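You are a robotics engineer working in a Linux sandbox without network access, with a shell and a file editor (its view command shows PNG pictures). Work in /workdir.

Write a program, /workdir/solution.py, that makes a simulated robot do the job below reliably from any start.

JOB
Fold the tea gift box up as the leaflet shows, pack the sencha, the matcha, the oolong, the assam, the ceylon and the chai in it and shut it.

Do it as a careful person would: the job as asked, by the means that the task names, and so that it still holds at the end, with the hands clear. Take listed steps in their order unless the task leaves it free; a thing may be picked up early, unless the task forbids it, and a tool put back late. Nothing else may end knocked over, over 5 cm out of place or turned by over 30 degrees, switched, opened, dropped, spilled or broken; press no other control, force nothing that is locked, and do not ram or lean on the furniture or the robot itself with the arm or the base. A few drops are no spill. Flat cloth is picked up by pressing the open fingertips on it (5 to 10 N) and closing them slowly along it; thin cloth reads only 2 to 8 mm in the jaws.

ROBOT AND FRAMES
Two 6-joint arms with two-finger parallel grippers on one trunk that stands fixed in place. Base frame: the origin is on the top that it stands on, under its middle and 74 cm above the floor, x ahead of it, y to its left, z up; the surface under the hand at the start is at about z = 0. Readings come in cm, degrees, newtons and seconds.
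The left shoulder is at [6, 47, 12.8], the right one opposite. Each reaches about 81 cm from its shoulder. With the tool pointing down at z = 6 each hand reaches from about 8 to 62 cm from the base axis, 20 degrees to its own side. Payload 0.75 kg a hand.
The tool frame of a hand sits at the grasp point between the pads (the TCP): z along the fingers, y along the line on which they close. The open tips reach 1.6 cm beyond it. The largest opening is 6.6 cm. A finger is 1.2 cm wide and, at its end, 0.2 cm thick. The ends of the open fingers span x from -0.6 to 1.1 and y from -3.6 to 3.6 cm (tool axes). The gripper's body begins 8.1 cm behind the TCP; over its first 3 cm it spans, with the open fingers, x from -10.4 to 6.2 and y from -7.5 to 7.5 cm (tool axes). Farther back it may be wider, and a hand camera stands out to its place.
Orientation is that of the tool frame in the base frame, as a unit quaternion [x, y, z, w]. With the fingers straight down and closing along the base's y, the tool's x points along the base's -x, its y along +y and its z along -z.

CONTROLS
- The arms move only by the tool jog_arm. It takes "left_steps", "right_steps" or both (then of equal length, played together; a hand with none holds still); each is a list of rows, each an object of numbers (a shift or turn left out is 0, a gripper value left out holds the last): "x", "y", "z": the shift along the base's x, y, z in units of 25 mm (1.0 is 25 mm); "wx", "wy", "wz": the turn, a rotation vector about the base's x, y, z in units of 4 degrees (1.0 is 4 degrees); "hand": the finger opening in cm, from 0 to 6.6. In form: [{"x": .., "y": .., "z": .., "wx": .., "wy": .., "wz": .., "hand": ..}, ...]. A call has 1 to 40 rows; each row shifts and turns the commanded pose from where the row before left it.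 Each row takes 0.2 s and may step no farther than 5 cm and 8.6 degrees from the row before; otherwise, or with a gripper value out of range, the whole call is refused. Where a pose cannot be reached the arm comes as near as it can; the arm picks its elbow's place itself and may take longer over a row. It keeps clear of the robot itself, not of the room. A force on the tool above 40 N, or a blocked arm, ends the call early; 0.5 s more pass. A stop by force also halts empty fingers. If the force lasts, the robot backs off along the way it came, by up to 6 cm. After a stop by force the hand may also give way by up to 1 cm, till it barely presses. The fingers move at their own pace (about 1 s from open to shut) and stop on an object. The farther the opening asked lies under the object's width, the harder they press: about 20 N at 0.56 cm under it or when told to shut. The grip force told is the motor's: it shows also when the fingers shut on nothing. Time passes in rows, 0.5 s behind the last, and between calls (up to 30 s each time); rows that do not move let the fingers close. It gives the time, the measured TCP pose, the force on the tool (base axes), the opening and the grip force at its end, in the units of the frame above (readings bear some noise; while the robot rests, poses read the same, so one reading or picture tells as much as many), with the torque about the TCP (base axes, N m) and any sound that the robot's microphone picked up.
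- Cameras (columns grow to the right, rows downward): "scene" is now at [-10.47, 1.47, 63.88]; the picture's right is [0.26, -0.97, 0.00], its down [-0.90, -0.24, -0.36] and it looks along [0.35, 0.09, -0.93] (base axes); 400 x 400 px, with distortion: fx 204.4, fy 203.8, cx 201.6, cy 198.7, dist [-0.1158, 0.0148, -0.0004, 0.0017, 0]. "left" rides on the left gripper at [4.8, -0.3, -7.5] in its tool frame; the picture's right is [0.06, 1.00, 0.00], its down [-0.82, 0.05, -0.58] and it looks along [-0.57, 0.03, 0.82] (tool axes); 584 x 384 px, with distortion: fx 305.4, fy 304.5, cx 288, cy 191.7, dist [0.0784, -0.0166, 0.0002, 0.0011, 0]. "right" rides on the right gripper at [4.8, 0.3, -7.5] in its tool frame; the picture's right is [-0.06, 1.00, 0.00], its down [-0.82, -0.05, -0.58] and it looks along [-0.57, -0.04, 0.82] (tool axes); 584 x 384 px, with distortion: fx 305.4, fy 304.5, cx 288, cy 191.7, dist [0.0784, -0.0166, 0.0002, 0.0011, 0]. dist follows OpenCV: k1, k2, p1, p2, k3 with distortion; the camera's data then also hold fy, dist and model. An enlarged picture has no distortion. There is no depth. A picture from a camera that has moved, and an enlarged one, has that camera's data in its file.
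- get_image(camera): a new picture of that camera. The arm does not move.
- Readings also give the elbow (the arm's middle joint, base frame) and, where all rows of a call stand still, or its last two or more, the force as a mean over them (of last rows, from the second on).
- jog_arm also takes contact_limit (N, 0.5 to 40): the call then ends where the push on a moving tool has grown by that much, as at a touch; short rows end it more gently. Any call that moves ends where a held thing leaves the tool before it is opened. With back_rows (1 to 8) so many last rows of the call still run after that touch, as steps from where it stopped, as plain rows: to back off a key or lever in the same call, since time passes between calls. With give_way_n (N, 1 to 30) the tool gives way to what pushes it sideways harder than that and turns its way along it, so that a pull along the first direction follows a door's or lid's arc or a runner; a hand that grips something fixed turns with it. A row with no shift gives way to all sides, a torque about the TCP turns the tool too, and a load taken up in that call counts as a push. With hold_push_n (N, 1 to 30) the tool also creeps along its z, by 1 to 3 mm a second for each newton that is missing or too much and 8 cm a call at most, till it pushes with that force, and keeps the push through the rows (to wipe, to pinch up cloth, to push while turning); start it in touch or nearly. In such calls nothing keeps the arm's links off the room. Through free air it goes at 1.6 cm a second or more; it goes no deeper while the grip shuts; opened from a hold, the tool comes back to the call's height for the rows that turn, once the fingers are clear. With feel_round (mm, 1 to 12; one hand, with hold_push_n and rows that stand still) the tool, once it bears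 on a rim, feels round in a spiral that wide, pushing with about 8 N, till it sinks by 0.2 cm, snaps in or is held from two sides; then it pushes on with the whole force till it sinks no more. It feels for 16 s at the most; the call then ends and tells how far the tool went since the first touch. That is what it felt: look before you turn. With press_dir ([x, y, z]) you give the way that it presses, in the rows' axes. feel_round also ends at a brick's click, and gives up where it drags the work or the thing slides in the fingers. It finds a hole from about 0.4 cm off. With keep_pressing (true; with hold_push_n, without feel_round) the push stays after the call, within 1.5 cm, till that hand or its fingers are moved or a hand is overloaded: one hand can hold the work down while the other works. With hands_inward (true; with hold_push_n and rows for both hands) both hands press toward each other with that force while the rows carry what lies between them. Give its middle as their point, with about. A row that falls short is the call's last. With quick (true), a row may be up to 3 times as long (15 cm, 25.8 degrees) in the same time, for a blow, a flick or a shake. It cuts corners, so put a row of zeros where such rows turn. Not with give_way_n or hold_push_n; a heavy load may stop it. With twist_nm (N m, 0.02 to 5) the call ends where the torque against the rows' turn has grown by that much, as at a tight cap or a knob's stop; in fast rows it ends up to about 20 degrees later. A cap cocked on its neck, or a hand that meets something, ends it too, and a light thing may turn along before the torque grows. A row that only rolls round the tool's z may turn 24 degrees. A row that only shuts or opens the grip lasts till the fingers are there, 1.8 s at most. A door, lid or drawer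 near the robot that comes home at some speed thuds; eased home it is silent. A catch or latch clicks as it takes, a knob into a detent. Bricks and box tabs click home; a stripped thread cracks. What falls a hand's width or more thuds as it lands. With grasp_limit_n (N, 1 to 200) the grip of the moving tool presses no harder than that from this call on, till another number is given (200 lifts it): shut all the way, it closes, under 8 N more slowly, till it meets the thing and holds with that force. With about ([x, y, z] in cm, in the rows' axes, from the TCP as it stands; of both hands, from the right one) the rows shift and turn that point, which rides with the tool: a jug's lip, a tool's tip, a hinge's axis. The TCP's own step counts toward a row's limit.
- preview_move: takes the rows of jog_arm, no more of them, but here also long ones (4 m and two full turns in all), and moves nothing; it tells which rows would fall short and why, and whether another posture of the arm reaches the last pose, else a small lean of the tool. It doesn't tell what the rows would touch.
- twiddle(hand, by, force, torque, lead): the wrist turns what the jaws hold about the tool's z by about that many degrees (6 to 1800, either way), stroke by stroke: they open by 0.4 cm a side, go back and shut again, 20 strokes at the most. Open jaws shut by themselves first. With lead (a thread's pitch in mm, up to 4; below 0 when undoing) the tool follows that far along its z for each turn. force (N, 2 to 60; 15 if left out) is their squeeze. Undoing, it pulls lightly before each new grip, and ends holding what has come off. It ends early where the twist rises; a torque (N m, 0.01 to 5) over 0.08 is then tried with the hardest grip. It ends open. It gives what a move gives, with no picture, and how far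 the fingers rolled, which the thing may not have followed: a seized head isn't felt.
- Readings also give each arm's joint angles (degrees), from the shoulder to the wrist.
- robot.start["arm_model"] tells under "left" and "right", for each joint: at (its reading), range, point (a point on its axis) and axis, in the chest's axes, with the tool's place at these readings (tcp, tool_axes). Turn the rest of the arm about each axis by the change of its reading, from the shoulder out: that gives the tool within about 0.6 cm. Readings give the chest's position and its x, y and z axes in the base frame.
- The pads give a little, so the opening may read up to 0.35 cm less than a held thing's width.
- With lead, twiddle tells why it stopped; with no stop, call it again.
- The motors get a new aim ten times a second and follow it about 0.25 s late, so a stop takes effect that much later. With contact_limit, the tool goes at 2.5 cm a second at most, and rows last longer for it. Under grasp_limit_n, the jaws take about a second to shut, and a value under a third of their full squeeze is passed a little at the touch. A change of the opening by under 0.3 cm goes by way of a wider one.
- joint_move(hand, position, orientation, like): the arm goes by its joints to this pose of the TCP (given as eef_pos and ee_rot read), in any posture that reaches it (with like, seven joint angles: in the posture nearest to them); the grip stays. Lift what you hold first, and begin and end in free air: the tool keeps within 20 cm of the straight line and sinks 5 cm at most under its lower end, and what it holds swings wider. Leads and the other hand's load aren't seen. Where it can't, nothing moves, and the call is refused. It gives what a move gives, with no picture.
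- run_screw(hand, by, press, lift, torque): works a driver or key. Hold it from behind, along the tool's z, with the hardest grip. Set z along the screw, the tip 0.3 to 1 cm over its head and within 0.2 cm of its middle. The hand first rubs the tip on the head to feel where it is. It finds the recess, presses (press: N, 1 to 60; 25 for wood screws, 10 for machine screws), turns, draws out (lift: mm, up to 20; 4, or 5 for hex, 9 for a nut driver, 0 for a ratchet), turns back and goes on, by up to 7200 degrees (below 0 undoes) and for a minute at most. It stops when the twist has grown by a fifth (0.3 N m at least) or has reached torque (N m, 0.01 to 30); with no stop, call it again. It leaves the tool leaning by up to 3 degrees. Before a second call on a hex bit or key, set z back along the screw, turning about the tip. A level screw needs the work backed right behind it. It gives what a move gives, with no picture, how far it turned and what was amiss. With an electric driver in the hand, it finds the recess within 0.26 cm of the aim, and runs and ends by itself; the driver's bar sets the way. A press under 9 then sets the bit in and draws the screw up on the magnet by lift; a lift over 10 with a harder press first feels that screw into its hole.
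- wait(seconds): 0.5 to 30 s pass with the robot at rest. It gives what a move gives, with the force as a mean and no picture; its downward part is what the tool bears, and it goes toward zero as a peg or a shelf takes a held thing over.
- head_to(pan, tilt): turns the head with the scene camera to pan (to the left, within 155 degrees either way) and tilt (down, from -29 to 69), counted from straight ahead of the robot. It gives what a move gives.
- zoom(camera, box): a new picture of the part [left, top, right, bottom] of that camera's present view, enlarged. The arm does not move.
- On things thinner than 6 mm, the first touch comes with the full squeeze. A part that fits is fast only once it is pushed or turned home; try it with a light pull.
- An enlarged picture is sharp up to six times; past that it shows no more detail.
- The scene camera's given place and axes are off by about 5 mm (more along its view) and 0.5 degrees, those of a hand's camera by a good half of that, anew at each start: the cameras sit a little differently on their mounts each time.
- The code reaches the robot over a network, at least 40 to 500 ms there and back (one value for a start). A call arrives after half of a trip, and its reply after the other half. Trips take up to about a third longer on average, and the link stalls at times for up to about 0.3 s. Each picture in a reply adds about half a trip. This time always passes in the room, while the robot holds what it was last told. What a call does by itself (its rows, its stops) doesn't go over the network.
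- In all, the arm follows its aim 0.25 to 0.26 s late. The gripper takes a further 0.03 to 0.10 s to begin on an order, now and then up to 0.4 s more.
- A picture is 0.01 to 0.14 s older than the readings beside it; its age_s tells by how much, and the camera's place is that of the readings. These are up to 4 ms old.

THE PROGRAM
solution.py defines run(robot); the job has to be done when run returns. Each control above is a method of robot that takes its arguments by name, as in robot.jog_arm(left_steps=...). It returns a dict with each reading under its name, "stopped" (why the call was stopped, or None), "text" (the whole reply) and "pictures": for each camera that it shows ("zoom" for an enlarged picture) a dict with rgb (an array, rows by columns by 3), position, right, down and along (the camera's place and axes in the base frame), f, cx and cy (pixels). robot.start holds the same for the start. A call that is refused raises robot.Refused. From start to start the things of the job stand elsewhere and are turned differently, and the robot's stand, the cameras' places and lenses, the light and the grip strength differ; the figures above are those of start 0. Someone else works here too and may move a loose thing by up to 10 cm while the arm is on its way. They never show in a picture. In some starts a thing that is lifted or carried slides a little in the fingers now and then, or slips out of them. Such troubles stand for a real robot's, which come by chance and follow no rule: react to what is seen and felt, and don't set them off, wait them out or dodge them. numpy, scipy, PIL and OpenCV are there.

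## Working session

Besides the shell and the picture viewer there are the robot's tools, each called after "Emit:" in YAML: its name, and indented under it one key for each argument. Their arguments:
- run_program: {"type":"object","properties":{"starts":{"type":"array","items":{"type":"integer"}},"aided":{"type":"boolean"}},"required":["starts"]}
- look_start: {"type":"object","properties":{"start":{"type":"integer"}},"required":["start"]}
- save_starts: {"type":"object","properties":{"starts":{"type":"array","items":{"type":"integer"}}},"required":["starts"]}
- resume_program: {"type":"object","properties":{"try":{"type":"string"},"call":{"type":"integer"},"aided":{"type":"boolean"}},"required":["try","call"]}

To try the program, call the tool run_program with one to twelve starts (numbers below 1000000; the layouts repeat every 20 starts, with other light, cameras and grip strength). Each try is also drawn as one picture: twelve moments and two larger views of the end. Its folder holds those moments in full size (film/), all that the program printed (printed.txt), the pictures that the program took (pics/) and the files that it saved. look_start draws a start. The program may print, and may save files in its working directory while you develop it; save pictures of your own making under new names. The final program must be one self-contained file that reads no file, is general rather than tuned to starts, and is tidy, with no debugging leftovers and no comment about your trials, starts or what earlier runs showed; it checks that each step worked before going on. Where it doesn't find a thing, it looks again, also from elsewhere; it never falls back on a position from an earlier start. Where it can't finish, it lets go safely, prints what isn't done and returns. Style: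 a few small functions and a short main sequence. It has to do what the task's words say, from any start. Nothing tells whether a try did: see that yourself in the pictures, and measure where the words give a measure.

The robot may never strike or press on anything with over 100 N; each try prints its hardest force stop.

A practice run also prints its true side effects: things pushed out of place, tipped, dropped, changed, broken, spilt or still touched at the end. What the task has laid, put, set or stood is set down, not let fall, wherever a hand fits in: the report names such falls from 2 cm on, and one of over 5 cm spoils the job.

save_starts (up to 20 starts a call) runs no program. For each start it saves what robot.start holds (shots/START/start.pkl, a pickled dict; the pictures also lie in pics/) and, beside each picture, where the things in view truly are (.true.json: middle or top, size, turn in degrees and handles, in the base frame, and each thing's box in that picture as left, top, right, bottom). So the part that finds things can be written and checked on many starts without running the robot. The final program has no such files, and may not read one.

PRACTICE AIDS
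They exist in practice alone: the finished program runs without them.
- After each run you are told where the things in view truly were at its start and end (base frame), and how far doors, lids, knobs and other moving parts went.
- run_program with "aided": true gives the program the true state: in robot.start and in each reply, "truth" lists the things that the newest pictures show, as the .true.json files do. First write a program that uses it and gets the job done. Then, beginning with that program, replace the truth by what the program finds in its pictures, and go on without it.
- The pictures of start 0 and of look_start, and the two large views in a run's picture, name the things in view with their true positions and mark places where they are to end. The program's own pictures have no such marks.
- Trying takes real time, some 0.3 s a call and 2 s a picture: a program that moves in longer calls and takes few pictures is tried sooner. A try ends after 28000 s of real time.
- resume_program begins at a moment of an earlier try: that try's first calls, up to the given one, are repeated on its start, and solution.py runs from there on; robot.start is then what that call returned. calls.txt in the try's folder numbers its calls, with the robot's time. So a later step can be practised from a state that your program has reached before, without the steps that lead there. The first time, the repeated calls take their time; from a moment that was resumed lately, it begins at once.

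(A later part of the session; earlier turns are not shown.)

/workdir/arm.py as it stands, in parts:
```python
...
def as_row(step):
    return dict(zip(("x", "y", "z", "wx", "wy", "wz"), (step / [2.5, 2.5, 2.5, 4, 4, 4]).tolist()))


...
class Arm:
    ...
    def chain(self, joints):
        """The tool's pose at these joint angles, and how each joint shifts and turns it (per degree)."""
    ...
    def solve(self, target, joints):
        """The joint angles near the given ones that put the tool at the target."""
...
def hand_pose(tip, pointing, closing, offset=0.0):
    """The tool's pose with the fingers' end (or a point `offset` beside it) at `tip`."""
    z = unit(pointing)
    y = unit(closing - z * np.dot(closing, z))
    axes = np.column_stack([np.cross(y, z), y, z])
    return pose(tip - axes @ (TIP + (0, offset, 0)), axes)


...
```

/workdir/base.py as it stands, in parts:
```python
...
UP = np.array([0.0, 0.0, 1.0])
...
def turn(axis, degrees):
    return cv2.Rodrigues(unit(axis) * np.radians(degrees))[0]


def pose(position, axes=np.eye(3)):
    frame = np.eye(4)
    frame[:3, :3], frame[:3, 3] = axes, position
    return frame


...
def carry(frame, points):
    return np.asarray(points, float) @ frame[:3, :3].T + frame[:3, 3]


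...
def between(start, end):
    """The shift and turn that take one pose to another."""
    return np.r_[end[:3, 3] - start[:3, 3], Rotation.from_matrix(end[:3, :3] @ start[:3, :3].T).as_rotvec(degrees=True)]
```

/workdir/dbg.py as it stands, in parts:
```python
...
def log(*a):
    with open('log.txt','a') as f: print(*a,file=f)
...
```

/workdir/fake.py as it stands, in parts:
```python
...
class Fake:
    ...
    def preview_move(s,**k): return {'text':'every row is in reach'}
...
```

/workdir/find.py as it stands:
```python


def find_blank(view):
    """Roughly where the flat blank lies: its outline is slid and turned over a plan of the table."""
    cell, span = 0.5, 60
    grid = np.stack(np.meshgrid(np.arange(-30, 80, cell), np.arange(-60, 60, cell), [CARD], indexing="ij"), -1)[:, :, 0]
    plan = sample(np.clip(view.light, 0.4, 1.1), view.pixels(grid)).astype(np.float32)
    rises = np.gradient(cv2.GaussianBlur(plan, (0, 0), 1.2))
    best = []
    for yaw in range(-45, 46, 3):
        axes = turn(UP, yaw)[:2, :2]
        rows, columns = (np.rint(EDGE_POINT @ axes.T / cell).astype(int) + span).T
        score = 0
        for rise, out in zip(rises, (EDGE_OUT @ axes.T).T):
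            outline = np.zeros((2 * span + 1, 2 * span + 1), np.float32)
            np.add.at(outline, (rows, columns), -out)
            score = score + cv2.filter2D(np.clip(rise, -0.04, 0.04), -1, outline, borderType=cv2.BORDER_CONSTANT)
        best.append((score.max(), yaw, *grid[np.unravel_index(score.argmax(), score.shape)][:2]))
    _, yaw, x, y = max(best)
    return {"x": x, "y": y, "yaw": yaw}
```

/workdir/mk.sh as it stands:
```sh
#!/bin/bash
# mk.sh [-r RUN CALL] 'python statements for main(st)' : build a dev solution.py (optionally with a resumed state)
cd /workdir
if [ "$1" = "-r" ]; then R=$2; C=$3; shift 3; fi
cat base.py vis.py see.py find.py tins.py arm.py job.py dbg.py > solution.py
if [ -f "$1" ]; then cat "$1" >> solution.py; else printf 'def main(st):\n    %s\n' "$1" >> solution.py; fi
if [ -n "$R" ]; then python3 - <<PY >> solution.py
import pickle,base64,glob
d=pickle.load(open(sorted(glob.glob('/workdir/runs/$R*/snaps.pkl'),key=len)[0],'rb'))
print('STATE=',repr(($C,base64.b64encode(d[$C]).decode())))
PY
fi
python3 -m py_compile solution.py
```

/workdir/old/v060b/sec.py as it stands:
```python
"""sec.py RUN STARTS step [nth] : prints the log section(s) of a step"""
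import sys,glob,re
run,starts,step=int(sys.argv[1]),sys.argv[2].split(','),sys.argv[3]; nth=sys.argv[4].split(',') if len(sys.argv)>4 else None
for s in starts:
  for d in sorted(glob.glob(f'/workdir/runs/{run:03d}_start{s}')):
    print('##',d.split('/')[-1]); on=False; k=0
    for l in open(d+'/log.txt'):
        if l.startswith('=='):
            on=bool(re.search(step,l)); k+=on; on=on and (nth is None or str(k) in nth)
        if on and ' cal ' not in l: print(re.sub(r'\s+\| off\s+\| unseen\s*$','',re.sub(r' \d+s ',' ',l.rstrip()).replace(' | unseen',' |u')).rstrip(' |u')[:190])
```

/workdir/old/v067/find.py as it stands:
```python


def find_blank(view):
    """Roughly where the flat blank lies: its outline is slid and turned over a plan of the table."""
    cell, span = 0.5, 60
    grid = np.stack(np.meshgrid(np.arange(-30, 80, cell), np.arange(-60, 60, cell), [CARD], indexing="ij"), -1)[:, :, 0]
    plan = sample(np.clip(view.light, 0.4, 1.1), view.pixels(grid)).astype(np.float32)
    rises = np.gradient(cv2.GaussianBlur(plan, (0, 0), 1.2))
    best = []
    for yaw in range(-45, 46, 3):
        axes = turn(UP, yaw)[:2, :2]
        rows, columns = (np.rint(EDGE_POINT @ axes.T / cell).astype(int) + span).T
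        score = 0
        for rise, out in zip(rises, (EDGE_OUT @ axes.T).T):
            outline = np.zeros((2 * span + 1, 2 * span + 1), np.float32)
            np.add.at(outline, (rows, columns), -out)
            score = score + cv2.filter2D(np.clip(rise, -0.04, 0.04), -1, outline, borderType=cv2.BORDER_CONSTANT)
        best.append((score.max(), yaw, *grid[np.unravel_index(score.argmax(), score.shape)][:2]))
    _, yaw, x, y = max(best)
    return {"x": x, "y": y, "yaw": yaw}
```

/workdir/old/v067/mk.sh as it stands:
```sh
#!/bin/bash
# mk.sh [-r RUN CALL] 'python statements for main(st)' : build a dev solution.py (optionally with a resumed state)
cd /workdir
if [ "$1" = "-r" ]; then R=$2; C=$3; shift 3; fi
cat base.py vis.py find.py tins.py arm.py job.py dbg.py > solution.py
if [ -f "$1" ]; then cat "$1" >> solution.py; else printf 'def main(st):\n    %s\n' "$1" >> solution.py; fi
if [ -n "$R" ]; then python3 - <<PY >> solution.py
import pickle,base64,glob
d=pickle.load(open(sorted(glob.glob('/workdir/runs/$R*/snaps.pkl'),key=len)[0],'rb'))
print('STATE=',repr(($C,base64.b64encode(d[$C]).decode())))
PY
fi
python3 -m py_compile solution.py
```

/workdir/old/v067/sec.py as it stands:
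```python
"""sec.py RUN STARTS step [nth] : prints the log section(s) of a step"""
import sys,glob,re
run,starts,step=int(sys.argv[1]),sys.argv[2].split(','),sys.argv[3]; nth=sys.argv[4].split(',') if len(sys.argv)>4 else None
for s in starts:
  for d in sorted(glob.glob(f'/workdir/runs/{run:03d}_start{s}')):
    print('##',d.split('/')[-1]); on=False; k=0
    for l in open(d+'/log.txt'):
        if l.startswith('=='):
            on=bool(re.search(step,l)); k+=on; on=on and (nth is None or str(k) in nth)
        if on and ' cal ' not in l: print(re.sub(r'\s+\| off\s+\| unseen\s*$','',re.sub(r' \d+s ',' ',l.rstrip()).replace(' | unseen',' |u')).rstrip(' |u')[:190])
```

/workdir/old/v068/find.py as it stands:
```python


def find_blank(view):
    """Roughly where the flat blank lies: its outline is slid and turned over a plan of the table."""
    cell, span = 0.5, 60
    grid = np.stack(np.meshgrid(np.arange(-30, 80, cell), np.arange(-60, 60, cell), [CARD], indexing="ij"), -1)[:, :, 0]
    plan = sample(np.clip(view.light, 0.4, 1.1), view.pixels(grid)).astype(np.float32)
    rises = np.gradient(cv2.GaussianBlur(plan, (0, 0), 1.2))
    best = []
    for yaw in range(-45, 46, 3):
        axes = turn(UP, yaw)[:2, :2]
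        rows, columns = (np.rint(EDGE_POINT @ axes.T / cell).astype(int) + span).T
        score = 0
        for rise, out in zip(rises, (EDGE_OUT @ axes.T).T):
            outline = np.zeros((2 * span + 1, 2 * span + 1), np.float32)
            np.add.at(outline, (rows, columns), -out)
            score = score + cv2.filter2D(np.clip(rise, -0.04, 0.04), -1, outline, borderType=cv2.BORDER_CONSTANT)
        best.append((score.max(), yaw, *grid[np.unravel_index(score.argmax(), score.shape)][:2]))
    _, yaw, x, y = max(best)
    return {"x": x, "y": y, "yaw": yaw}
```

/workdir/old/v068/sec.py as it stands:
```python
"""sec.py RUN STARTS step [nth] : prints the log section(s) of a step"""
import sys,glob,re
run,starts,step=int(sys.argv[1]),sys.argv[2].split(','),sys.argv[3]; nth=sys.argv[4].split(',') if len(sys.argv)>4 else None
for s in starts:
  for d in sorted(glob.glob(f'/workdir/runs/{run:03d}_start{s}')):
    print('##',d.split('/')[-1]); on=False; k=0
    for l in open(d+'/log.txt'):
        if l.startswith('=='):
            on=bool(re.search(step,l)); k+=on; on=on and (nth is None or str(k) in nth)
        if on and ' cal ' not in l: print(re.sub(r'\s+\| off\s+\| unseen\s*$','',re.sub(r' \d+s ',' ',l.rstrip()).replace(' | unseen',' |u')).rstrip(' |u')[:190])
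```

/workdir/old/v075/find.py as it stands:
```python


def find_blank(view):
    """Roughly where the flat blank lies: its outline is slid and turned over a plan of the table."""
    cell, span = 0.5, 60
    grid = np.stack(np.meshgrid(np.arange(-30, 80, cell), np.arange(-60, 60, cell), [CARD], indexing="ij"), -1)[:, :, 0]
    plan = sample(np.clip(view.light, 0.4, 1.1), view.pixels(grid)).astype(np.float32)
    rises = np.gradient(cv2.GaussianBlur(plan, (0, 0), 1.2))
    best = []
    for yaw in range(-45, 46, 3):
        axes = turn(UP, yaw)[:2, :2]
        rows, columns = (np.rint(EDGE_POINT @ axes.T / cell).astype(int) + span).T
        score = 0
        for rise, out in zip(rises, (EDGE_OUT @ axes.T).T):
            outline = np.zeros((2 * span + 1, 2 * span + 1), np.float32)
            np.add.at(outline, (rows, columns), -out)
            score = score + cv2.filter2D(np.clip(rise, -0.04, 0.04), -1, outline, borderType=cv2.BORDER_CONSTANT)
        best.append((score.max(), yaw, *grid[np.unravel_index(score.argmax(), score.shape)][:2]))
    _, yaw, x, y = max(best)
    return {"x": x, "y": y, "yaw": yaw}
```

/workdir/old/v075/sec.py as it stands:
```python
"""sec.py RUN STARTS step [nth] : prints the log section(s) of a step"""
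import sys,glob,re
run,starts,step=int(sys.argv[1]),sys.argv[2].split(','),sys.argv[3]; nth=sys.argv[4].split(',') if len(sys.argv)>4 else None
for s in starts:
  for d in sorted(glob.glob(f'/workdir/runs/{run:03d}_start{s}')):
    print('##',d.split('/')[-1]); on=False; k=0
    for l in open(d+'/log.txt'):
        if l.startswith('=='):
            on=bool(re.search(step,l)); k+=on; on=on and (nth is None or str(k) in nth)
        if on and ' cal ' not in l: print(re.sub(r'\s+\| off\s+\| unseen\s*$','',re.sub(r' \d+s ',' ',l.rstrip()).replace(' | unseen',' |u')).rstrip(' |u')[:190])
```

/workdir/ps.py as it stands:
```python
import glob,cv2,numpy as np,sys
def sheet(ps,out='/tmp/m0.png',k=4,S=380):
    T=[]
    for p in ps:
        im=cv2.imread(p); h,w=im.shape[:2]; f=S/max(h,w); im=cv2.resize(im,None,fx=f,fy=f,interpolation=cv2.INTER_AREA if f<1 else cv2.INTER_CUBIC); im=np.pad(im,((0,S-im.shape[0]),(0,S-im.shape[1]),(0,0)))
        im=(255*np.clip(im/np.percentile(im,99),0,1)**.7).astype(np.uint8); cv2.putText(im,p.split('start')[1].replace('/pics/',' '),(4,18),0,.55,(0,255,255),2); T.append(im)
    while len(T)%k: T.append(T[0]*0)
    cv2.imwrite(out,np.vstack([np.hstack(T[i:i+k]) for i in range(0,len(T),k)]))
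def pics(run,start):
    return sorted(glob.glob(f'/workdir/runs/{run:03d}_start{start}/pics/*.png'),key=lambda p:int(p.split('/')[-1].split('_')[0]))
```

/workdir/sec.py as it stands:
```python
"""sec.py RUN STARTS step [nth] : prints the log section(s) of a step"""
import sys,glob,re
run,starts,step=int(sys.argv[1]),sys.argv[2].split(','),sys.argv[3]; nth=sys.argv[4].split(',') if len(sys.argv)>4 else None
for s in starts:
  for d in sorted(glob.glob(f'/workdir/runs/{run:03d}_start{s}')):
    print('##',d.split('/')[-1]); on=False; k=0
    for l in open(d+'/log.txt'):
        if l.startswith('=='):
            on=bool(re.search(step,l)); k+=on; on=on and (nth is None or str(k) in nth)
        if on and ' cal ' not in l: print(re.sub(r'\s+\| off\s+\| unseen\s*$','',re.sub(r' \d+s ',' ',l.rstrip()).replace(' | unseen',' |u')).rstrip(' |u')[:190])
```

```bash
cd /workdir; cat > e5.py <<'E'
def blk(x,y,z,n=(3,3,3)): return np.stack(np.meshgrid(*[np.linspace(*r,k) for r,k in zip((x,y,z),n)]),-1).reshape(-1,3)
BODY=np.vstack([blk((-2.5,3.2),(-4,4),(-8.1,-11),(3,5,2)),blk((-1.8,2.2),(-7.5,7.5),(-8.1,-10.9),(5,13,4)),blk((-10.4,-3),(-2.2,2.2),(-8.1,-12.5),(4,3,3)),blk((3,6.2),(-2,2),(-7.5,-10),(2,3,2))])
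def main(st):
    h='left'; arm=st.arms[h]; az=-88; why={}
    out=turn(UP,az)[:,0]; foot=np.array([6,47,0.])
    def target(r,tilt,phi,roll):
        lean=turn(UP,phi)@out; pointing=-UP*np.cos(np.radians(tilt))-lean*np.sin(np.radians(tilt))
        return hand_pose(foot+r*out+.8*UP,pointing,turn(pointing,roll)@np.cross(UP,lean))
    def ok(T,w):
        best=None
        for q7 in (0,150,-150):
            q=arm.solve(T,np.array([88,-10,140,0,60,q7],float))
            if np.abs(between(arm.chain(q)[0],T)).max()<.1: best=q; break
        if best is None: return None,'ik'
        out_=pose(8*out+6*UP)@T; q1=arm.solve(out_,q)
        aims=[arm.aim]+[arm.chain(arm.joints+(q1-arm.joints)*t)[0] for t in (.33,.66,1)]+[T]
        t=st.robot.preview_move(**{h+'_steps':[as_row(between(*p))|{'hand':w} for p in zip(aims,aims[1:])]})['text']
        return 'short' not in t,t
    for tilt in (0,27,40,52,65):
      for phi in ((0,) if tilt==0 else (-60,-30,0,30,60)):
        res=[]
        for roll in (0,45,90,135,168,192,225,270,315):
            if carry(target(10,tilt,phi,roll),BODY)[:,2].min()<.5: continue
            for w in ((0,4.6) if roll in (0,168,192) else (0,)):
                lo,hi=4,14
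                g,t=ok(target(hi,tilt,phi,roll),w)
                if not g: why[t[-160:]]=(tilt,phi,roll); continue
                for _ in range(4):
                    m=(lo+hi)/2; g,t=ok(target(m,tilt,phi,roll),w)
                    if g: hi=m
                    else: lo=m; why[t[-160:]]=(tilt,phi,roll)
                res.append(f'{roll}/w{w:.0f}:{hi:.1f}')
        log(tilt,phi,' '.join(res))
    for k,v in list(why.items())[::max(1,len(why)//12)]: log(v,k.replace('\n',' | '))
E
./mk.sh e5.py
```

```text
(no output)
```

Emit:
run_program:
  starts: [115]
  aided: true

```text
start 115: the program ran to its end; ended at 92 s after 640 calls; force stops 0; side effects: none; picture: runs/078_start115/film.png
truly, at the start (base frame, cm): tea gift box middle [16.7, 6.9, 0.2], turned -81.0 degrees; sencha middle [6.7, 29.8, 1.0], turned -87.0 degrees; tea gift box inside top [16.9, 7.0, 0.3], turned -81.0 degrees; matcha middle [3.1, -14.5, 1.0], turned -75.0 degrees; oolong middle [12.9, 30.8, 1.0], turned -99.0 degrees; assam middle [14.2, -16.1, 1.0], turned -87.0 degrees; ceylon middle [23.2, 27.3, 1.0], turned -66.0 degrees; chai middle [23.3, -11.9, 1.0], turned -90.0 degrees; orange t-shirt middle [41.0, 52.3, 2.2], its own corners (two of the hem, then the upper outer ends) [[38.7, 57.3, 0.3], [41.6, 51.9, 0.2], [34.8, 49.1, 0.1], [52.5, 56.7, 0.2]], the middle of its top edge [44.5, 47.8, 0.2], 22% lying open; tea gift box left lid wing middle [32.6, 19.0, 0.2], turned to 0.0 degrees (shut 90.0, open 0.0); tea gift box left back ear middle [23.8, 18.6, 0.2], turned to 0.0 degrees (shut 90.0, open 0.0); teal shorts middle [16.4, 70.5, 1.8], its own corners (two of the hem, then the upper outer ends) [[10.8, 71.4, 0.1], [20.5, 72.1, 0.1], [27.8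, 71.3, 0.2], [20.8, 67.9, 0.1]], the middle of its top edge [28.2, 65.2, 0.6], 41% lying open; tea gift box left side middle [15.1, 17.2, 0.2], turned to -0.0 degrees (shut 90.0, open 0.0); box leaflet middle [52.5, 12.7, 13.4], turned -81.0 degrees; tea gift box lid middle [33.9, 9.7, 0.2], turned to 0.0 degrees (shut 90.0, open 0.0); tea gift box lid flap middle [41.7, 11.0, 0.2], turned to -0.1 degrees (shut 90.0, open 0.0)
truly, at the end (base frame, cm): tea gift box middle [16.7, 6.9, 0.2], turned -81.0 degrees; sencha middle [6.7, 29.8, 1.0], turned -87.0 degrees; tea gift box inside top [16.9, 7.0, 0.3], turned -81.0 degrees; matcha middle [3.1, -14.5, 1.0], turned -75.0 degrees; oolong middle [12.9, 30.8, 1.0], turned -99.0 degrees; assam middle [14.2, -16.1, 1.0], turned -87.0 degrees; ceylon middle [23.2, 27.3, 1.0], turned -66.0 degrees; chai middle [23.3, -11.9, 1.0], turned -90.0 degrees; orange t-shirt middle [41.0, 52.3, 2.2], its own corners (two of the hem, then the upper outer ends) [[38.7, 57.3, 0.3], [41.6, 51.9, 0.2], [34.8, 49.1, 0.1], [52.5, 56.7, 0.2]], the middle of its top edge [44.5, 47.8, 0.2], 22% lying open; tea gift box left lid wing middle [32.6, 19.0, 0.2], turned to 0.0 degrees (shut 90.0, open 0.0); tea gift box left back ear middle [23.8, 18.6, 0.2], turned to 0.0 degrees (shut 90.0, open 0.0); teal shorts middle [16.4, 70.5, 1.8], its own corners (two of the hem, then the upper outer ends) [[10.8, 71.4, 0.1], [20.5, 72.1, 0.1], [27.8, 71.3, 0.2], [20.8, 67.9, 0.1]], the middle of its top edge [28.2, 65.2, 0.6], 41% lying open; tea gift box left side middle [15.1, 17.2, 0.2], turned to -0.0 degrees (shut 90.0, open 0.0); box leaflet middle [52.5, 12.7, 13.4], turned -81.0 degrees; tea gift box lid middle [33.9, 9.7, 0.2], turned to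 0.0 degrees (shut 90.0, open 0.0); tea gift box lid flap middle [41.7, 11.0, 0.2], turned to -0.1 degrees (shut 90.0, open 0.0)
truly, parts that move: tea gift box left lid wing turns from 90 (shut) to 0 (open) degrees: 0 at the start, 0 to 0 on the way, 0 at the end; tea gift box left back ear turns from 90 (shut) to 0 (open) degrees: 0 at the start, 0 to 0 on the way, 0 at the end; tea gift box left side turns from 90 (shut) to 0 (open) degrees: -0 at the start, -0 to -0 on the way, -0 at the end; tea gift box lid turns from 90 (shut) to 0 (open) degrees: 0 at the start, 0 to 0 on the way, 0 at the end; tea gift box lid flap turns from 90 (shut) to 0 (open) degrees: -0.1 at the start, -0.1 to -0.1 on the way, -0.1 at the end
```

```bash
cd /workdir; cat runs/078_start115/log.txt | grep -v TEXT | cut -c1-260
```

```text
0 0 0/w0:13.4 0/w5:13.4 168/w0:14.0 168/w5:14.0
27 -60 90/w0:14.0 135/w0:12.8 270/w0:13.4 315/w0:12.1
27 -30 0/w0:12.8 0/w5:12.8 135/w0:11.5 192/w0:14.0 192/w5:14.0 270/w0:14.0 315/w0:10.9
27 0 0/w0:10.9 0/w5:10.9 45/w0:13.4 90/w0:14.0 135/w0:12.8 168/w0:10.9 168/w5:10.9 192/w0:12.1 192/w5:12.1 225/w0:14.0 270/w0:14.0 315/w0:12.1
27 30 0/w0:12.1 0/w5:12.1 45/w0:12.1 90/w0:14.0 135/w0:14.0 168/w0:13.4 168/w5:13.4 225/w0:12.8 270/w0:14.0 315/w0:14.0
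27 60 45/w0:11.5 90/w0:14.0 225/w0:12.8
40 -60 90/w0:13.4 135/w0:12.1 270/w0:12.8 315/w0:11.5
40 -30 0/w0:12.8 0/w5:12.8 45/w0:14.0 90/w0:13.4 135/w0:10.9 192/w0:13.4 192/w5:13.4 225/w0:14.0 270/w0:13.4 315/w0:10.9
40 0 0/w0:10.9 0/w5:10.9 45/w0:13.4 90/w0:13.4 135/w0:12.1 168/w0:10.9 168/w5:10.9 192/w0:12.1 192/w5:12.1 225/w0:13.4 270/w0:14.0 315/w0:12.1
40 30 0/w0:11.5 0/w5:11.5 45/w0:12.1 90/w0:13.4 135/w0:13.4 168/w0:12.1 168/w5:12.1 225/w0:12.1 270/w0:14.0 315/w0:13.4
40 60 0/w0:14.0 0/w5:14.0 45/w0:10.9 90/w0:13.4 135/w0:14.0 168/w0:14.0 168/w5:14.0 192/w0:14.0 192/w5:14.0 225/w0:12.1 270/w0:13.4 315/w0:14.0
52 -60 90/w0:12.8 135/w0:11.5 225/w0:14.0 270/w0:12.1
52 -30 90/w0:12.8 135/w0:10.2 168/w0:11.5 168/w5:11.5 192/w0:13.4 192/w5:13.4 225/w0:13.4 270/w0:12.8
52 0 90/w0:13.4 135/w0:11.5 168/w0:10.2 168/w5:10.2 192/w0:11.5 192/w5:11.5 225/w0:13.4 270/w0:13.4
52 30 90/w0:13.4 135/w0:13.4 168/w0:12.1 168/w5:12.1 192/w0:10.9 192/w5:10.9 225/w0:12.1 270/w0:13.4
52 60 90/w0:12.8 135/w0:14.0 168/w0:13.4 168/w5:13.4 225/w0:10.9 270/w0:12.8
65 -60 
65 -30 
65 0 
65 30 
65 60 
(27, 60, 225) eft hand would fall short: row 4 (row 4: the arm would meet the robot's body; short by 4.2 cm and 0.0 degrees; no clear posture reaches the last pose from here)
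(40, 60, 90) eft hand would fall short: row 4 (row 4: the arm would meet the robot's body; short by 5.0 cm and 0.0 degrees; no clear posture reaches the last pose from here)
(27, -30, 0) eft hand would fall short: row 4 (row 4: the arm would meet the robot's body; short by 1.2 cm and 0.0 degrees; no clear posture reaches the last pose from here)
(52, -30, 225) eft hand would fall short: row 4 (row 4: the arm would meet the robot's body; short by 2.7 cm and 0.0 degrees; no clear posture reaches the last pose from here)
(52, -60, 270) eft hand would fall short: row 4 (row 4: the arm would meet the robot's body; short by 3.9 cm and 0.0 degrees; no clear posture reaches the last pose from here)
(27, 60, 168) ort by 1.0 cm and 0.0 degrees; no clear posture reaches the last pose from here; it does with the tool turned by [13.0, -3.0, -7.0] degrees about the base axes)
(40, -60, 270) hort by 0.6 cm and 0.0 degrees; no clear posture reaches the last pose from here; it does with the tool turned by [10.0, 6.0, 10.0] degrees about the base axes)
(40, -30, 315) ort by 0.9 cm and 0.0 degrees; no clear posture reaches the last pose from here; it does with the tool turned by [26.0, -14.0, 0.0] degrees about the base axes)
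(40, 0, 315) short by 0.6 cm and 0.0 degrees; no clear posture reaches the last pose from here; it does with the tool turned by [30.0, 1.0, 0.0] degrees about the base axes)
(40, 60, 315) eft hand would fall short: row 4 (row 4: the arm would meet the robot's body; short by 6.4 cm and 0.0 degrees; no clear posture reaches the last pose from here)
(52, 0, 225) eft hand would fall short: row 4 (row 4: the arm would meet the robot's body; short by 4.9 cm and 0.0 degrees; no clear posture reaches the last pose from here)
(52, 0, 225) ort by 1.9 cm and 0.0 degrees; no clear posture reaches the last pose from here; it does with the tool turned by [21.0, 13.0, 17.0] degrees about the base axes)
(52, 60, 135) rt by 0.5 cm and 0.0 degrees; no clear posture reaches the last pose from here; it does with the tool turned by [21.0, 13.0, -17.0] degrees about the base axes)
DONE
```

```bash
cd /workdir; ./mk.sh -r 077_start112 165 'fine(2,(17,-6,1,9)); fold_wing(st,"right")'
```

```text
(no output)
```

Emit:
resume_program:
  try: "077_start112"
  call: 165
  aided: true

```text
start 112: the program ran to its end; ended at 432 s after 33 calls; force stops 1, the hardest at 40 N; side effects: none; picture: runs/079_start112/film.png
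truly, at the start (base frame, cm): tea gift box middle [16.9, 8.3, 0.2], turned -96.0 degrees; sencha middle [6.3, 29.7, 1.0], turned -136.0 degrees; tea gift box inside top [17.0, 8.3, 0.3], turned -96.0 degrees; matcha middle [6.0, -10.7, 1.0], turned -81.0 degrees; oolong middle [14.6, 30.6, 1.0], turned -64.0 degrees; assam middle [14.4, -9.8, 1.0], turned -93.0 degrees; ceylon middle [20.7, 26.5, 1.0], turned -86.0 degrees; chai middle [22.0, -12.4, 1.0], turned -82.0 degrees; tea gift box right back ear middle [24.5, -3.0, 0.2], turned to 0.0 degrees (shut 90.0, open 0.0); tea gift box right lid wing middle [33.3, -3.0, 0.2], turned to 0.0 degrees (shut 90.0, open 0.0); tea gift box back wall middle [25.7, 7.3, 0.2], turned to 0.0 degrees (shut 90.0, open 0.0); tea gift box lid middle [34.1, 6.3, 0.2], turned to 0.0 degrees (shut 90.0, open 0.0); orange t-shirt middle [41.0, 52.3, 2.2], its own corners (two of the hem, then the upper outer ends) [[38.7, 57.3, 0.3], [41.6, 51.9, 0.2], [34.8, 49.1, 0.1], [52.5, 56.7, 0.2]], the middle of its top edge [44.5, 47.8, 0.2], 22% lying open; tea gift box right side middle [15.7, -2.1, 0.2], turned to -0.0 degrees (shut 90.0, open 0.0); tea gift box lid flap middle [42.0, 5.4, 0.2], turned to -0.1 degrees (shut 90.0, open 0.0); box leaflet middle [52.8, 4.2, 13.4], turned -96.0 degrees
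truly, at the end (base frame, cm): tea gift box middle [15.3, 9.7, 0.2], turned -90.0 degrees; sencha middle [6.4, 31.2, 1.0], turned -137.0 degrees; tea gift box inside top [15.4, 9.7, 0.3], turned -90.0 degrees; matcha middle [6.0, -10.7, 1.0], turned -81.0 degrees; oolong middle [14.6, 30.6, 1.0], turned -64.0 degrees; assam middle [14.4, -9.8, 1.0], turned -93.0 degrees; ceylon middle [20.7, 26.5, 1.0], turned -86.0 degrees; chai middle [22.0, -12.4, 1.0], turned -82.0 degrees; tea gift box left lid wing middle [32.5, 19.2, 2.6], turned to 0.7 degrees (shut 90.0, open 0.0); tea gift box left side middle [15.2, 17.9, 2.4], turned to 89.0 degrees (shut 90.0, open 0.0); tea gift box left back ear middle [21.4, 15.4, 2.4], turned to 92.6 degrees (shut 90.0, open 0.0); orange t-shirt middle [41.0, 52.3, 2.2], its own corners (two of the hem, then the upper outer ends) [[38.7, 57.3, 0.3], [41.6, 51.9, 0.2], [34.8, 49.1, 0.1], [52.5, 56.7, 0.2]], the middle of its top edge [44.5, 47.8, 0.2], 22% lying open; tea gift box back wall middle [24.1, 9.8, 0.7], turned to 12.9 degrees (shut 90.0, open 0.0); tea gift box right lid wing middle [32.4, 0.9, 3.7], turned to 42.6 degrees (shut 90.0, open 0.0); tea gift box lid middle [32.3, 9.9, 2.5], turned to 0.0 degrees (shut 90.0, open 0.0); tea gift box lid flap middle [38.6, 9.9, 5.7], turned to 67.1 degrees (shut 90.0, open 0.0)
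truly, parts that move: tea gift box right back ear turns from 90 (shut) to 0 (open) degrees: 0 at the start, -15.9 to 93.9 on the way, 92.9 at the end; tea gift box right lid wing turns from 90 (shut) to 0 (open) degrees: 0 at the start, 0 to 77.5 on the way, 42.6 at the end; tea gift box back wall turns from 90 (shut) to 0 (open) degrees: 0 at the start, -2.4 to 38.9 on the way, 12.9 at the end; tea gift box lid turns from 90 (shut) to 0 (open) degrees: 0 at the start, -1 to 6.3 on the way, 0 at the end; tea gift box right side turns from 90 (shut) to 0 (open) degrees: -0 at the start, -0 to 141.9 on the way, 88.9 at the end; tea gift box lid flap turns from 90 (shut) to 0 (open) degrees: -0.1 at the start, -0.1 to 121.2 on the way, 67.1 at the end; tea gift box left side turns from 90 (shut) to 0 (open) degrees: -0 at the start, -0 to 149.1 on the way, 89 at the end; tea gift box left front ear turns from 90 (shut) to 0 (open) degrees: -0 at the start, -38.1 to 115.1 on the way, 89.6 at the end
```

```bash
cd /workdir; cat runs/079_start112/log.txt | cut -c1-200; python3 -c "
from ps import *
p=pics(79,112); print(len(p)); sheet(p[-12:],k=4,S=340)"
```

```text
== fold_wing right #165
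#167 404s . l 7.9,24.4,12.1 e -0.1,0.0,0.1 F 5,-2,-0 w3.2 | r 14.9,-22.3,10.6 e 0.6,0.3,-0.0 F -2,-3,-1 | x=14.8 y=10.5 yaw=-4 LS=89 RBE=93 LBE=93 RS=89 flap=67
#169 406s . l 7.9,24.4,12.1 e -0.1,0.0,0.1 F 4,-2,-0 w3.2 | r 16.2,-11.7,1.7 e 0.0,0.1,0.1 F -1,1,5 w3.2 | back=11
#170 407s  r 16.4,-9.6,1.4 e 0.2,-0.1,-0.2 F -3,-6,1 w3.2 | 
#172 409s . l 10.6,13.9,10.5 e 0.1,0.1,0.3 F -4,2,0 w3.2 | r 16.4,-9.5,1.5 e 0.2,-0.1,-0.2 F -3,-5,2 w3.2 | 
#174 411s . l 13.3,3.4,1.5 e 0.3,0.1,0.0 F 1,1,3 | r 16.4,-9.5,1.5 e 0.2,-0.0,-0.2 F -3,-4,1 w3.2 | 
#176 412s . l 13.3,3.5,0.3 e 0.3,0.2,-0.0 F 2,-1,17 | r 16.4,-9.5,1.4 e 0.2,-0.1,-0.2 F -3,-4,2 w3.2 | x=15.0 RW=12
#178 414s . l 13.3,3.5,0.3 e 0.3,0.2,-0.0 F 2,-1,18 | r 16.4,-9.6,1.4 e 0.2,-0.3,-0.5 F -1,-2,-5 w3.2 | RW=10
#180 415s . l 13.3,3.5,0.3 e 0.3,0.2,-0.0 F 2,-0,20 | r 16.3,-9.6,1.7 e 0.1,-0.6,-1.0 F -0,-2,-7 w3.2 | RW=14
#182 416s . l 13.4,3.5,0.2 e 0.4,0.2,-0.1 F 2,-1,18 | r 16.7,-9.2,2.1 e 0.6,-0.9,-1.2 F -1,-4,-8 w3.3 | y=10.2 yaw=-3 RW=21
#184 417s . l 13.5,3.6,0.2 e 0.5,0.3,-0.1 F 3,-0,18 | r 17.0,-8.4,2.9 e 0.9,-0.9,-0.6 F -4,-13,1 w3.3 | x=15.3 y=10.0 yaw=-2 RW=39
#186 419s . l 13.5,3.6,0.2 e 0.5,0.3,-0.1 F 2,0,19 | r 17.2,-7.4,3.2 e 1.1,-0.9,-0.3 F -3,-13,2 w3.2 | yaw=-1 RW=58
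#188 420s . l 13.5,3.6,0.2 e 0.5,0.3,-0.1 F 3,-1,19 | r 17.1,-6.4,3.4 e 1.0,-0.8,0.1 F -2,-10,1 w3.2 | RW=71
#190 421s . l 13.5,3.6,0.2 e 0.5,0.3,-0.1 F 2,1,18 | r 17.1,-6.0,2.4 e 1.1,-1.2,-0.5 F -5,-15,2 w3.3 | RW=76
#192 422s . l 13.5,3.6,0.2 e 0.5,0.3,-0.1 F 2,0,19 | r 17.6,-5.6,1.6 e 1.6,-1.4,-0.6 F -4,-15,3 w3.3 | y=9.8 yaw=0
#194 424s . l 13.5,3.6,0.2 e 0.5,0.3,-0.1 F 1,1,20 | r 18.0,-5.3,0.8 e 2.0,-1.4,-0.6 F -3,-18,4 w3.4 | x=15.5
#196 427s . l 13.5,3.7,0.2 e 0.5,0.4,-0.1 F 1,1,18 | r 18.0,-5.2,0.7 e 2.0,-1.4,-0.6 F -3,-18,15 w3.3 | 
#197 429s  r 17.6,-6.6,4.2 e 0.3,-0.8,-1.7 F 3,8,-2 w3.2 | RW=69
#198 432s  l 7.6,24.8,11.9 e -0.4,0.4,-0.1 F 5,-2,-0 | r 12.7,-33.6,11.7 e 0.1,-0.2,-0.3 F 3,4,-1 w3.2 | x=15.3 LFE=90 back=13 RW=43
DONE
16
```

View /tmp/m0.png

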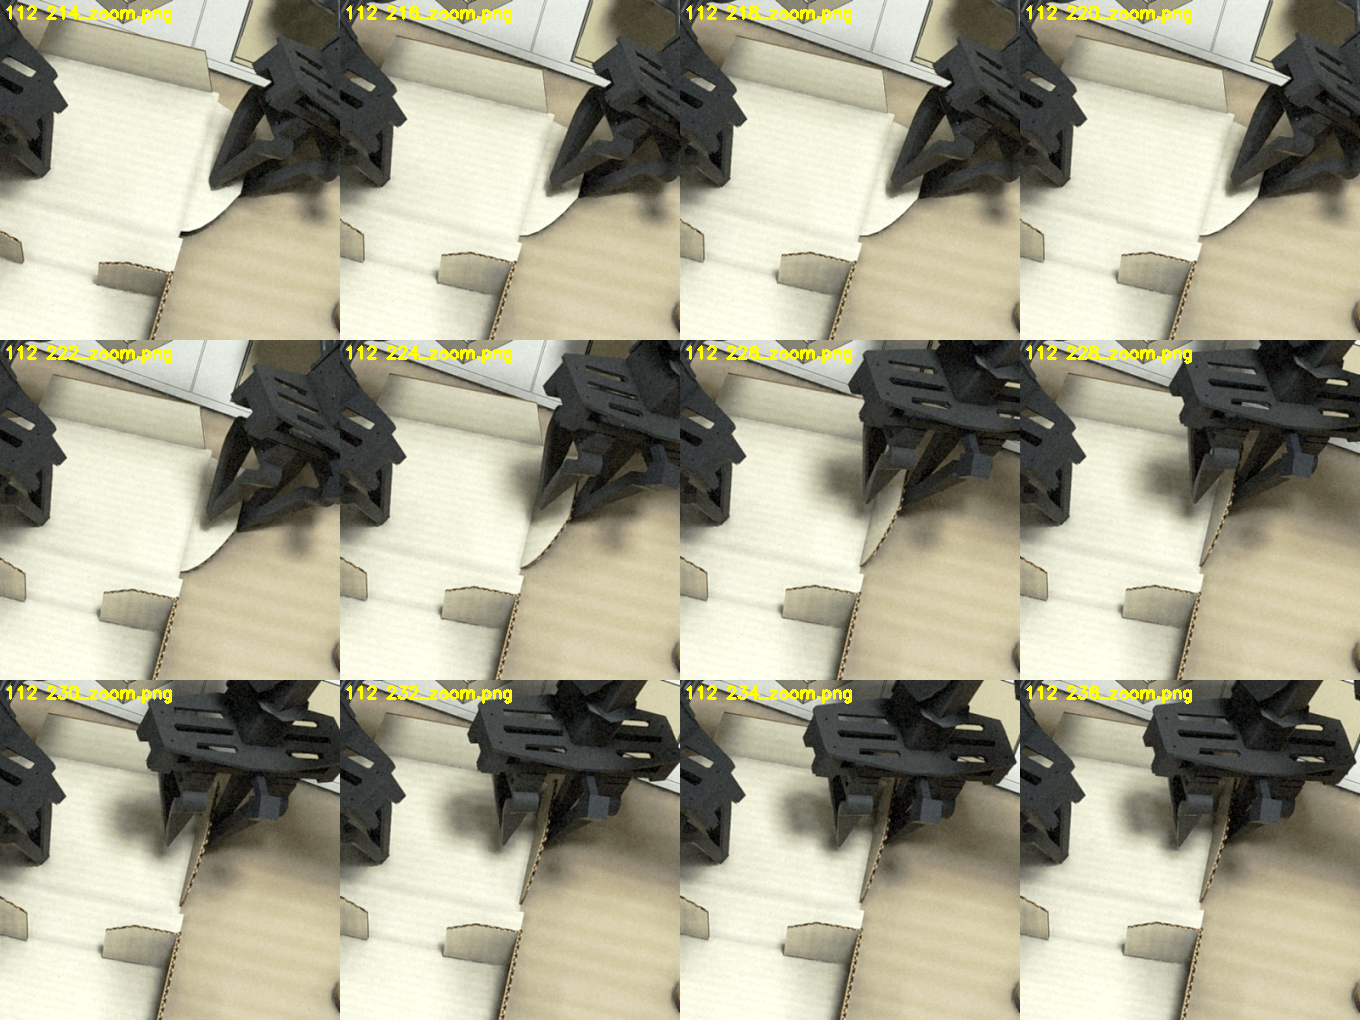

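```bash
cd /workdir; python3 sec.py 77 112 'wedge_side|straighten|fold_side left|back_off' ; python3 sec.py 77 113,114,116,117,118 'fold_side left' | grep -v look; grep -n -i "stop" runs/076_start100/calls.txt | head
```

```text
## 077_start112
== wedge_side left #11
== straighten_ear left #32
#32
#33  l 8.8,8.3,3.2 e 0.2,-0.3,-0.1 F -3,2,1 w3.6
#34  l 8.9,8.2,3.2 e 0.3,-0.4,0.0 F -1,1,2 w0.2 | LBE=38
#35  l 9.1,10.7,7.1 e -0.1,0.1,0.3 F 0,-1,-4 w2.6 | yaw=3 LBE=4
#36 look  | off
== fold_side left #36
#36
#37 look  | off
#38  l 0.4,12.1,3.5 e -0.0,0.2,0.1 F 1,0,3 w3.2
#39  l 0.4,12.1,3.4 e 0.0,0.1,0.0 F 1,-0,3 w3.2
#40  l 0.6,9.6,3.6 e 0.2,-0.2,0.2 F -2,4,2 w3.2
  STOP stopped in row 12 (right hand): the force on the tool passed its limit at 40 N (the readings are from after the stop); the commanded pose is now the m
#41  l 0.4,5.3,3.3 e 0.0,0.0,0.0 F 1,-4,-0 w3.2 | LS=123 LBE=-1
!! fold_side left: a move was stopped
== back_off left #41
#42  l 2.1,7.7,10.4 e 0.2,0.0,0.1 F -0,-0,-4 w5.2 | y=7.7 LS=64
#43  r 4.5,-6.2,6.7 e 0.3,0.2,-0.5 F 3,7,-1 w3.2 | x=15.1 y=6.8 yaw=5
#44  l 11.0,25.8,12.8 e 0.1,-0.0,0.8 F 0,-1,-5 w5.2 | r 8.1,-31.9,12.3 e 0.2,0.2,0.3 F 4,4,-1 w3.2
#47 look  | off LS=-2
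== fold_side left #47
#48  r 3.4,-2.8,0.4 e -0.1,0.2,0.1 F -1,-3,30 | y=7.1 yaw=4
#49 look  | off yaw=1
#50  l -0.1,11.2,3.5 e -0.5,0.0,-0.5 F 1,0,3 w3.2
#51  l 0.2,11.2,3.5 e -0.2,0.1,-0.4 F 2,-1,1 w3.2
#52  l 0.4,11.3,3.4 e -0.0,0.2,-0.5 F 3,-1,-2 w3.2
#53  l 0.5,8.8,3.9 e 0.1,-0.1,-0.1 F -2,5,1 w3.2 | LS=65
#54  l 0.5,4.2,2.4 e 0.2,0.1,-0.3 F -2,8,9 w3.2 | LS=149 LBE=-40 LFE=-38
#55  l 1.8,6.2,7.2 e 0.3,-0.0,0.0 F -0,-1,-4 w3.2 | LS=82 LBE=-6 LFE=-16
#56  l 11.6,26.6,11.9 e -0.0,0.2,-0.1 F 0,-1,-4 w3.2
#57 look  | off yaw=1 |u LFE=-15
## 077_start113
== fold_side left #36
#36
#38  l 0.3,12.4,3.0 e -0.1,0.1,-0.0 F -0,-0,2 w3.2
#39  l 0.5,10.0,2.9 e 0.1,-0.2,-0.1 F -2,4,3 w3.2
#40  l 0.3,4.3,2.4 e 0.1,0.2,-0.3 F -2,9,9 w3.2 | LS=148 LBE=-35 LFE=-33
#41  l 1.6,6.3,7.1 e 0.1,0.1,-0.1 F -0,-0,-4 w3.2 | LS=82 LBE=-5 LFE=-13
#42  l 8.9,30.5,12.3 e -0.2,0.3,0.3 F 0,-0,-4 w3.2
## 077_start114
== fold_side left #29
#29
#31  l 0.4,12.3,3.3 e 0.0,0.2,0.1 F 1,-0,4 w3.2
#32  l 0.4,12.3,3.1 e 0.0,0.2,-0.1 F -0,2,2 w3.2
#33  l 0.2,12.3,3.1 e -0.2,0.2,-0.2 F -1,3,0 w3.2
#34  l 0.6,9.5,3.4 e 0.2,-0.4,0.2 F -1,4,1 w3.2 | LS=52
#35  l 0.3,4.2,2.4 e 0.1,0.1,-0.3 F -0,10,10 w3.2 | LS=149 LBE=-38 LFE=-38
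#36  l 1.6,6.1,7.3 e 0.1,-0.1,0.1 F -1,-1,-3 w3.2 | LS=83 LBE=-15 LFE=-16
#37  l 13.0,23.0,12.3 e 0.2,0.1,0.3 F 1,-1,-3 w3.2
## 077_start116
== fold_side left #29
#29
#31  l 0.5,12.0,3.5 e 0.1,0.0,0.1 F 1,-0,3 w3.2
#32  l 0.5,9.6,3.4 e 0.1,-0.2,0.1 F -2,4,2 w3.2
#33  l 0.4,4.2,2.5 e 0.2,0.1,-0.2 F -1,10,12 w3.2 | LS=148 LBE=-32 LFE=-32
#34  l 1.7,6.3,7.1 e 0.2,0.1,-0.2 F -1,0,-4 w3.2 | LS=82 LBE=-10 LFE=-12
#35  l 10.2,24.8,12.3 e 0.2,0.3,0.3 F 0,-1,-4 w3.2
## 077_start117
== fold_side left #29
#29
#31  l 0.6,12.3,3.1 e 0.2,0.1,-0.0 F 1,-1,3 w3.2
#32  l 0.5,12.3,3.1 e 0.1,0.1,-0.1 F 1,-0,2 w3.2
#33  l 0.3,9.9,3.3 e -0.1,-0.1,0.2 F -2,3,1 w3.2
#34  l 0.1,4.4,2.5 e -0.1,0.3,-0.2 F -0,7,11 w3.2 | LS=145 LBE=-26 LFE=-26
#35  l 1.5,6.6,6.9 e 0.0,0.4,-0.3 F -1,1,-4 w3.2 | LS=80 LBE=-4 LFE=-9
#36  l 12.9,29.8,12.4 e 0.2,0.2,0.4 F -0,-1,-4 w3.2
## 077_start118
== fold_side left #29
#29
#31  l 0.3,12.3,3.1 e -0.1,0.0,0.0 F 1,0,3 w3.2
#32  l 0.5,9.9,3.1 e 0.1,-0.1,0.0 F -3,3,2 w3.2
#33  l 0.5,4.3,2.6 e 0.3,0.2,-0.1 F -2,8,12 w3.2 | LS=146 LBE=-27 LFE=-27
#34  l 1.6,6.4,7.0 e 0.1,0.2,-0.2 F 0,0,-5 w3.2 | LS=81 LBE=-9 LFE=-10
#35  l 5.4,26.4,12.1 e -0.1,0.3,0.1 F 3,-1,-1 w3.2
```

```bash
cd /workdir; for s in 112 113 114 115 116 117 118 119 120 121 131 135; do echo $s $(python3 sec.py 77 $s 'fold_side right' | grep -E 'RS=1[0-9][0-9]' | cut -c5-110) '||' $(python3 sec.py 77 $s 'fold_flap' | grep -E 'flap=1[1-9][0-9]'| cut -c5-100); done; for s in 113 114 115 116 117 118 119 120 121 131 135; do echo $s $(python3 sec.py 77 $s 'fold_wing' | grep -E 'W=1[0-9][0-9]' | cut -c5-100); done
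```

```text
112 r 0.0,-4.4,2.7 e -0.2,-0.3,-0.1 F -1,-2,12 w3.2 | RS=142 RBE=-16 RFE=-16 front=0 || l 20.6,4.6,2.7 e 0.7,0.6,0.3 F -3,4,1 w3.2 | yaw=-4 flap=121
113 r 0.4,-4.3,2.4 e 0.2,-0.2,-0.3 F -1,-6,13 w3.2 | RS=145 RBE=-24 RFE=-24 || l 20.7,4.4,2.4 e 0.8,0.4,0.0 F -2,4,3 w3.2 | x=12.9 y=10.7 yaw=-3 RW=1 flap=116 lid=0 back=13
114 r 0.4,-4.5,2.7 e 0.2,-0.4,0.0 F -1,-2,11 w3.2 | RS=139 RBE=-10 RFE=-10 || l 20.6,4.4,2.3 e 0.7,0.4,-0.0 F -2,4,4 w3.2 | x=13.6 y=9.6 yaw=-4 flap=118 lid=0 back=12
115 r 0.0,-4.4,2.7 e -0.2,-0.3,0.0 F -1,-1,11 w3.2 | RS=141 RBE=-14 RFE=-14 || l 20.5,4.5,2.5 e 0.7,0.5,0.1 F -3,4,2 w3.2 | y=10.4 yaw=-4 flap=120 lid=0 back=11
116 r 0.4,-4.3,2.5 e 0.1,-0.2,-0.2 F -1,-5,12 w3.2 | RS=144 RBE=-21 RFE=-21 || l 20.7,4.3,2.5 e 0.8,0.3,0.1 F -2,3,4 w3.2 | x=12.9 y=9.5 yaw=-3 flap=113 lid=0 back=13
117 r 0.1,-4.5,2.6 e -0.1,-0.3,-0.1 F -3,-2,12 w3.1 | RS=142 RBE=-17 RFE=-18 || l 20.6,4.4,2.5 e 0.7,0.4,0.2 F -2,5,2 w3.2 | x=14.2 flap=120
118 r 0.3,-4.4,2.6 e 0.1,-0.3,-0.1 F -1,-5,11 w3.2 | RS=142 RBE=-15 RFE=-15 || l 20.7,4.4,2.5 e 0.8,0.4,0.2 F -2,4,2 w3.2 | x=13.3 y=9.4 yaw=-3 flap=114 lid=0 back=12
119 r 0.1,-4.4,2.6 e -0.1,-0.3,-0.1 F 0,-4,12 w3.2 | RS=142 RBE=-16 RFE=-16 front=0 || l 20.5,4.3,2.6 e 0.6,0.3,0.3 F -0,2,3 w3.2 | y=10.1 yaw=-4 flap=114 lid=0 back=11
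120 r 0.2,-4.5,2.6 e -0.0,-0.4,-0.1 F -1,-5,11 w3.2 | RS=141 RBE=-14 RFE=-14 front=0 || l 20.7,4.4,2.5 e 0.8,0.4,0.2 F -1,4,2 w3.2 | y=9.9 yaw=-5 flap=115 lid=0 RBE=93 back=13
121 r 0.4,-4.6,2.5 e 0.2,-0.5,-0.2 F 0,-6,11 w3.1 | RS=140 RBE=-12 RFE=-12 || l 20.6,4.4,2.2 e 0.8,0.4,-0.2 F -1,4,3 w3.2 | x=13.0 yaw=-4 flap=122 lid=0 back=11
131 r 0.3,-4.4,2.3 e 0.1,-0.3,-0.4 F -1,-6,13 w3.2 | y=17.3 RS=146 RBE=-26 RFE=-26 || l 20.7,4.3,2.6 e 0.8,0.3,0.2 F -2,4,3 w3.2 | flap=119
135 r 0.5,-4.6,2.2 e 0.3,-0.5,-0.5 F -1,-7,15 w3.2 | RS=147 RBE=-28 RFE=-28 || l 20.6,4.3,2.6 e 0.7,0.3,0.3 F -1,3,4 w3.2 | x=14.1 y=10.2 yaw=-4 flap=119 lid=0 back=12
113 r 16.6,-3.9,1.1 e 0.6,-0.0,-0.2 F 1,-0,8 w3.2 | x=12.9 y=10.0 yaw=-1 RW=172 lid=0 l 16.6,3.9,1.4 e 0.6,0.1,0.0 F 2,-1,5 w3.2 | yaw=-4 LW=160 lid=0 LBE=93
114 r 16.6,-4.2,0.8 e 0.6,-0.3,-0.5 F 3,2,9 w3.2 | x=13.5 y=8.8 yaw=-2 RW=172 lid=0 l 16.5,4.1,1.0 e 0.5,0.3,-0.4 F 4,-1,7 w3.2 | yaw=-4 LW=172
115 r 16.7,-4.0,1.1 e 0.7,-0.2,-0.3 F 4,4,10 w3.2 | x=13.0 y=9.9 yaw=-2 RW=172 lid=0 l 16.5,4.2,1.2 e 0.5,0.3,-0.2 F 3,0,5 w3.2 | x=12.9 y=10.6 yaw=-4 LW=162 lid=0
116 r 16.9,-4.0,0.9 e 0.9,-0.2,-0.5 F 3,1,9 w3.2 | x=13.1 y=8.4 yaw=0 RW=172 lid=0 l 16.6,4.1,1.4 e 0.6,0.2,0.0 F 4,-1,8 w3.2 | x=12.8 yaw=-2 LW=162 lid=0
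117 r 16.5,-3.9,1.2 e 0.5,-0.0,-0.1 F 3,5,10 w3.1 | x=14.2 y=9.4 yaw=-2 RW=172 lid=0 l 16.8,4.3,1.1 e 0.8,0.5,-0.3 F 1,1,8 w3.2 | x=14.2 y=9.8 yaw=-4 LW=172 lid=0
118 r 16.7,-4.3,0.9 e 0.7,-0.4,-0.5 F 1,1,6 w3.2 | x=13.4 y=8.9 yaw=-1 RW=172 lid=0 l 16.5,4.2,1.1 e 0.5,0.3,-0.3 F 4,-1,6 w3.2 | x=13.3 y=9.1 yaw=-4 LW=168
119 r 16.9,-4.0,1.4 e 0.9,-0.2,0.0 F 3,1,7 w3.2 | x=14.5 y=9.0 yaw=0 RW=158 lid=0 l 17.1,4.4,1.2 e 1.1,0.6,-0.2 F 4,-2,8 w3.2 | x=14.4 yaw=-3 LW=158 lid=0
120 r 16.7,-4.3,1.0 e 0.7,-0.4,-0.4 F 3,1,6 w3.2 | x=13.6 y=9.4 yaw=-3 RW=170 lid=0 l 16.4,4.1,1.1 e 0.4,0.3,-0.2 F 3,-0,6 w3.2 | x=13.5 y=9.6 yaw=-5 LW=168
121 r 16.8,-4.2,1.1 e 0.8,-0.3,-0.3 F 2,-0,12 w3.1 | x=13.1 y=8.8 yaw=-2 RW=172 lid=0 l 16.4,3.9,1.1 e 0.4,0.1,-0.2 F 3,-1,6 w3.2 | LW=171 lid=0
131 r 16.3,-3.6,1.4 e 0.3,0.2,0.0 F 1,2,6 w3.2 | y=10.7 yaw=-3 RW=167 lid=0 l 16.5,4.3,1.1 e 0.5,0.5,-0.3 F 3,1,6 w3.2 | x=14.0 yaw=-5 LW=170 lid=0
135 r 16.3,-3.9,1.3 e 0.3,-0.1,-0.0 F 2,3,5 w3.1 | x=14.0 yaw=-3 RW=168 lid=0 l 16.5,4.3,1.1 e 0.5,0.4,-0.2 F 4,-1,7 w3.2 | x=13.8 y=9.8 yaw=-5 LW=172 lid=0
```

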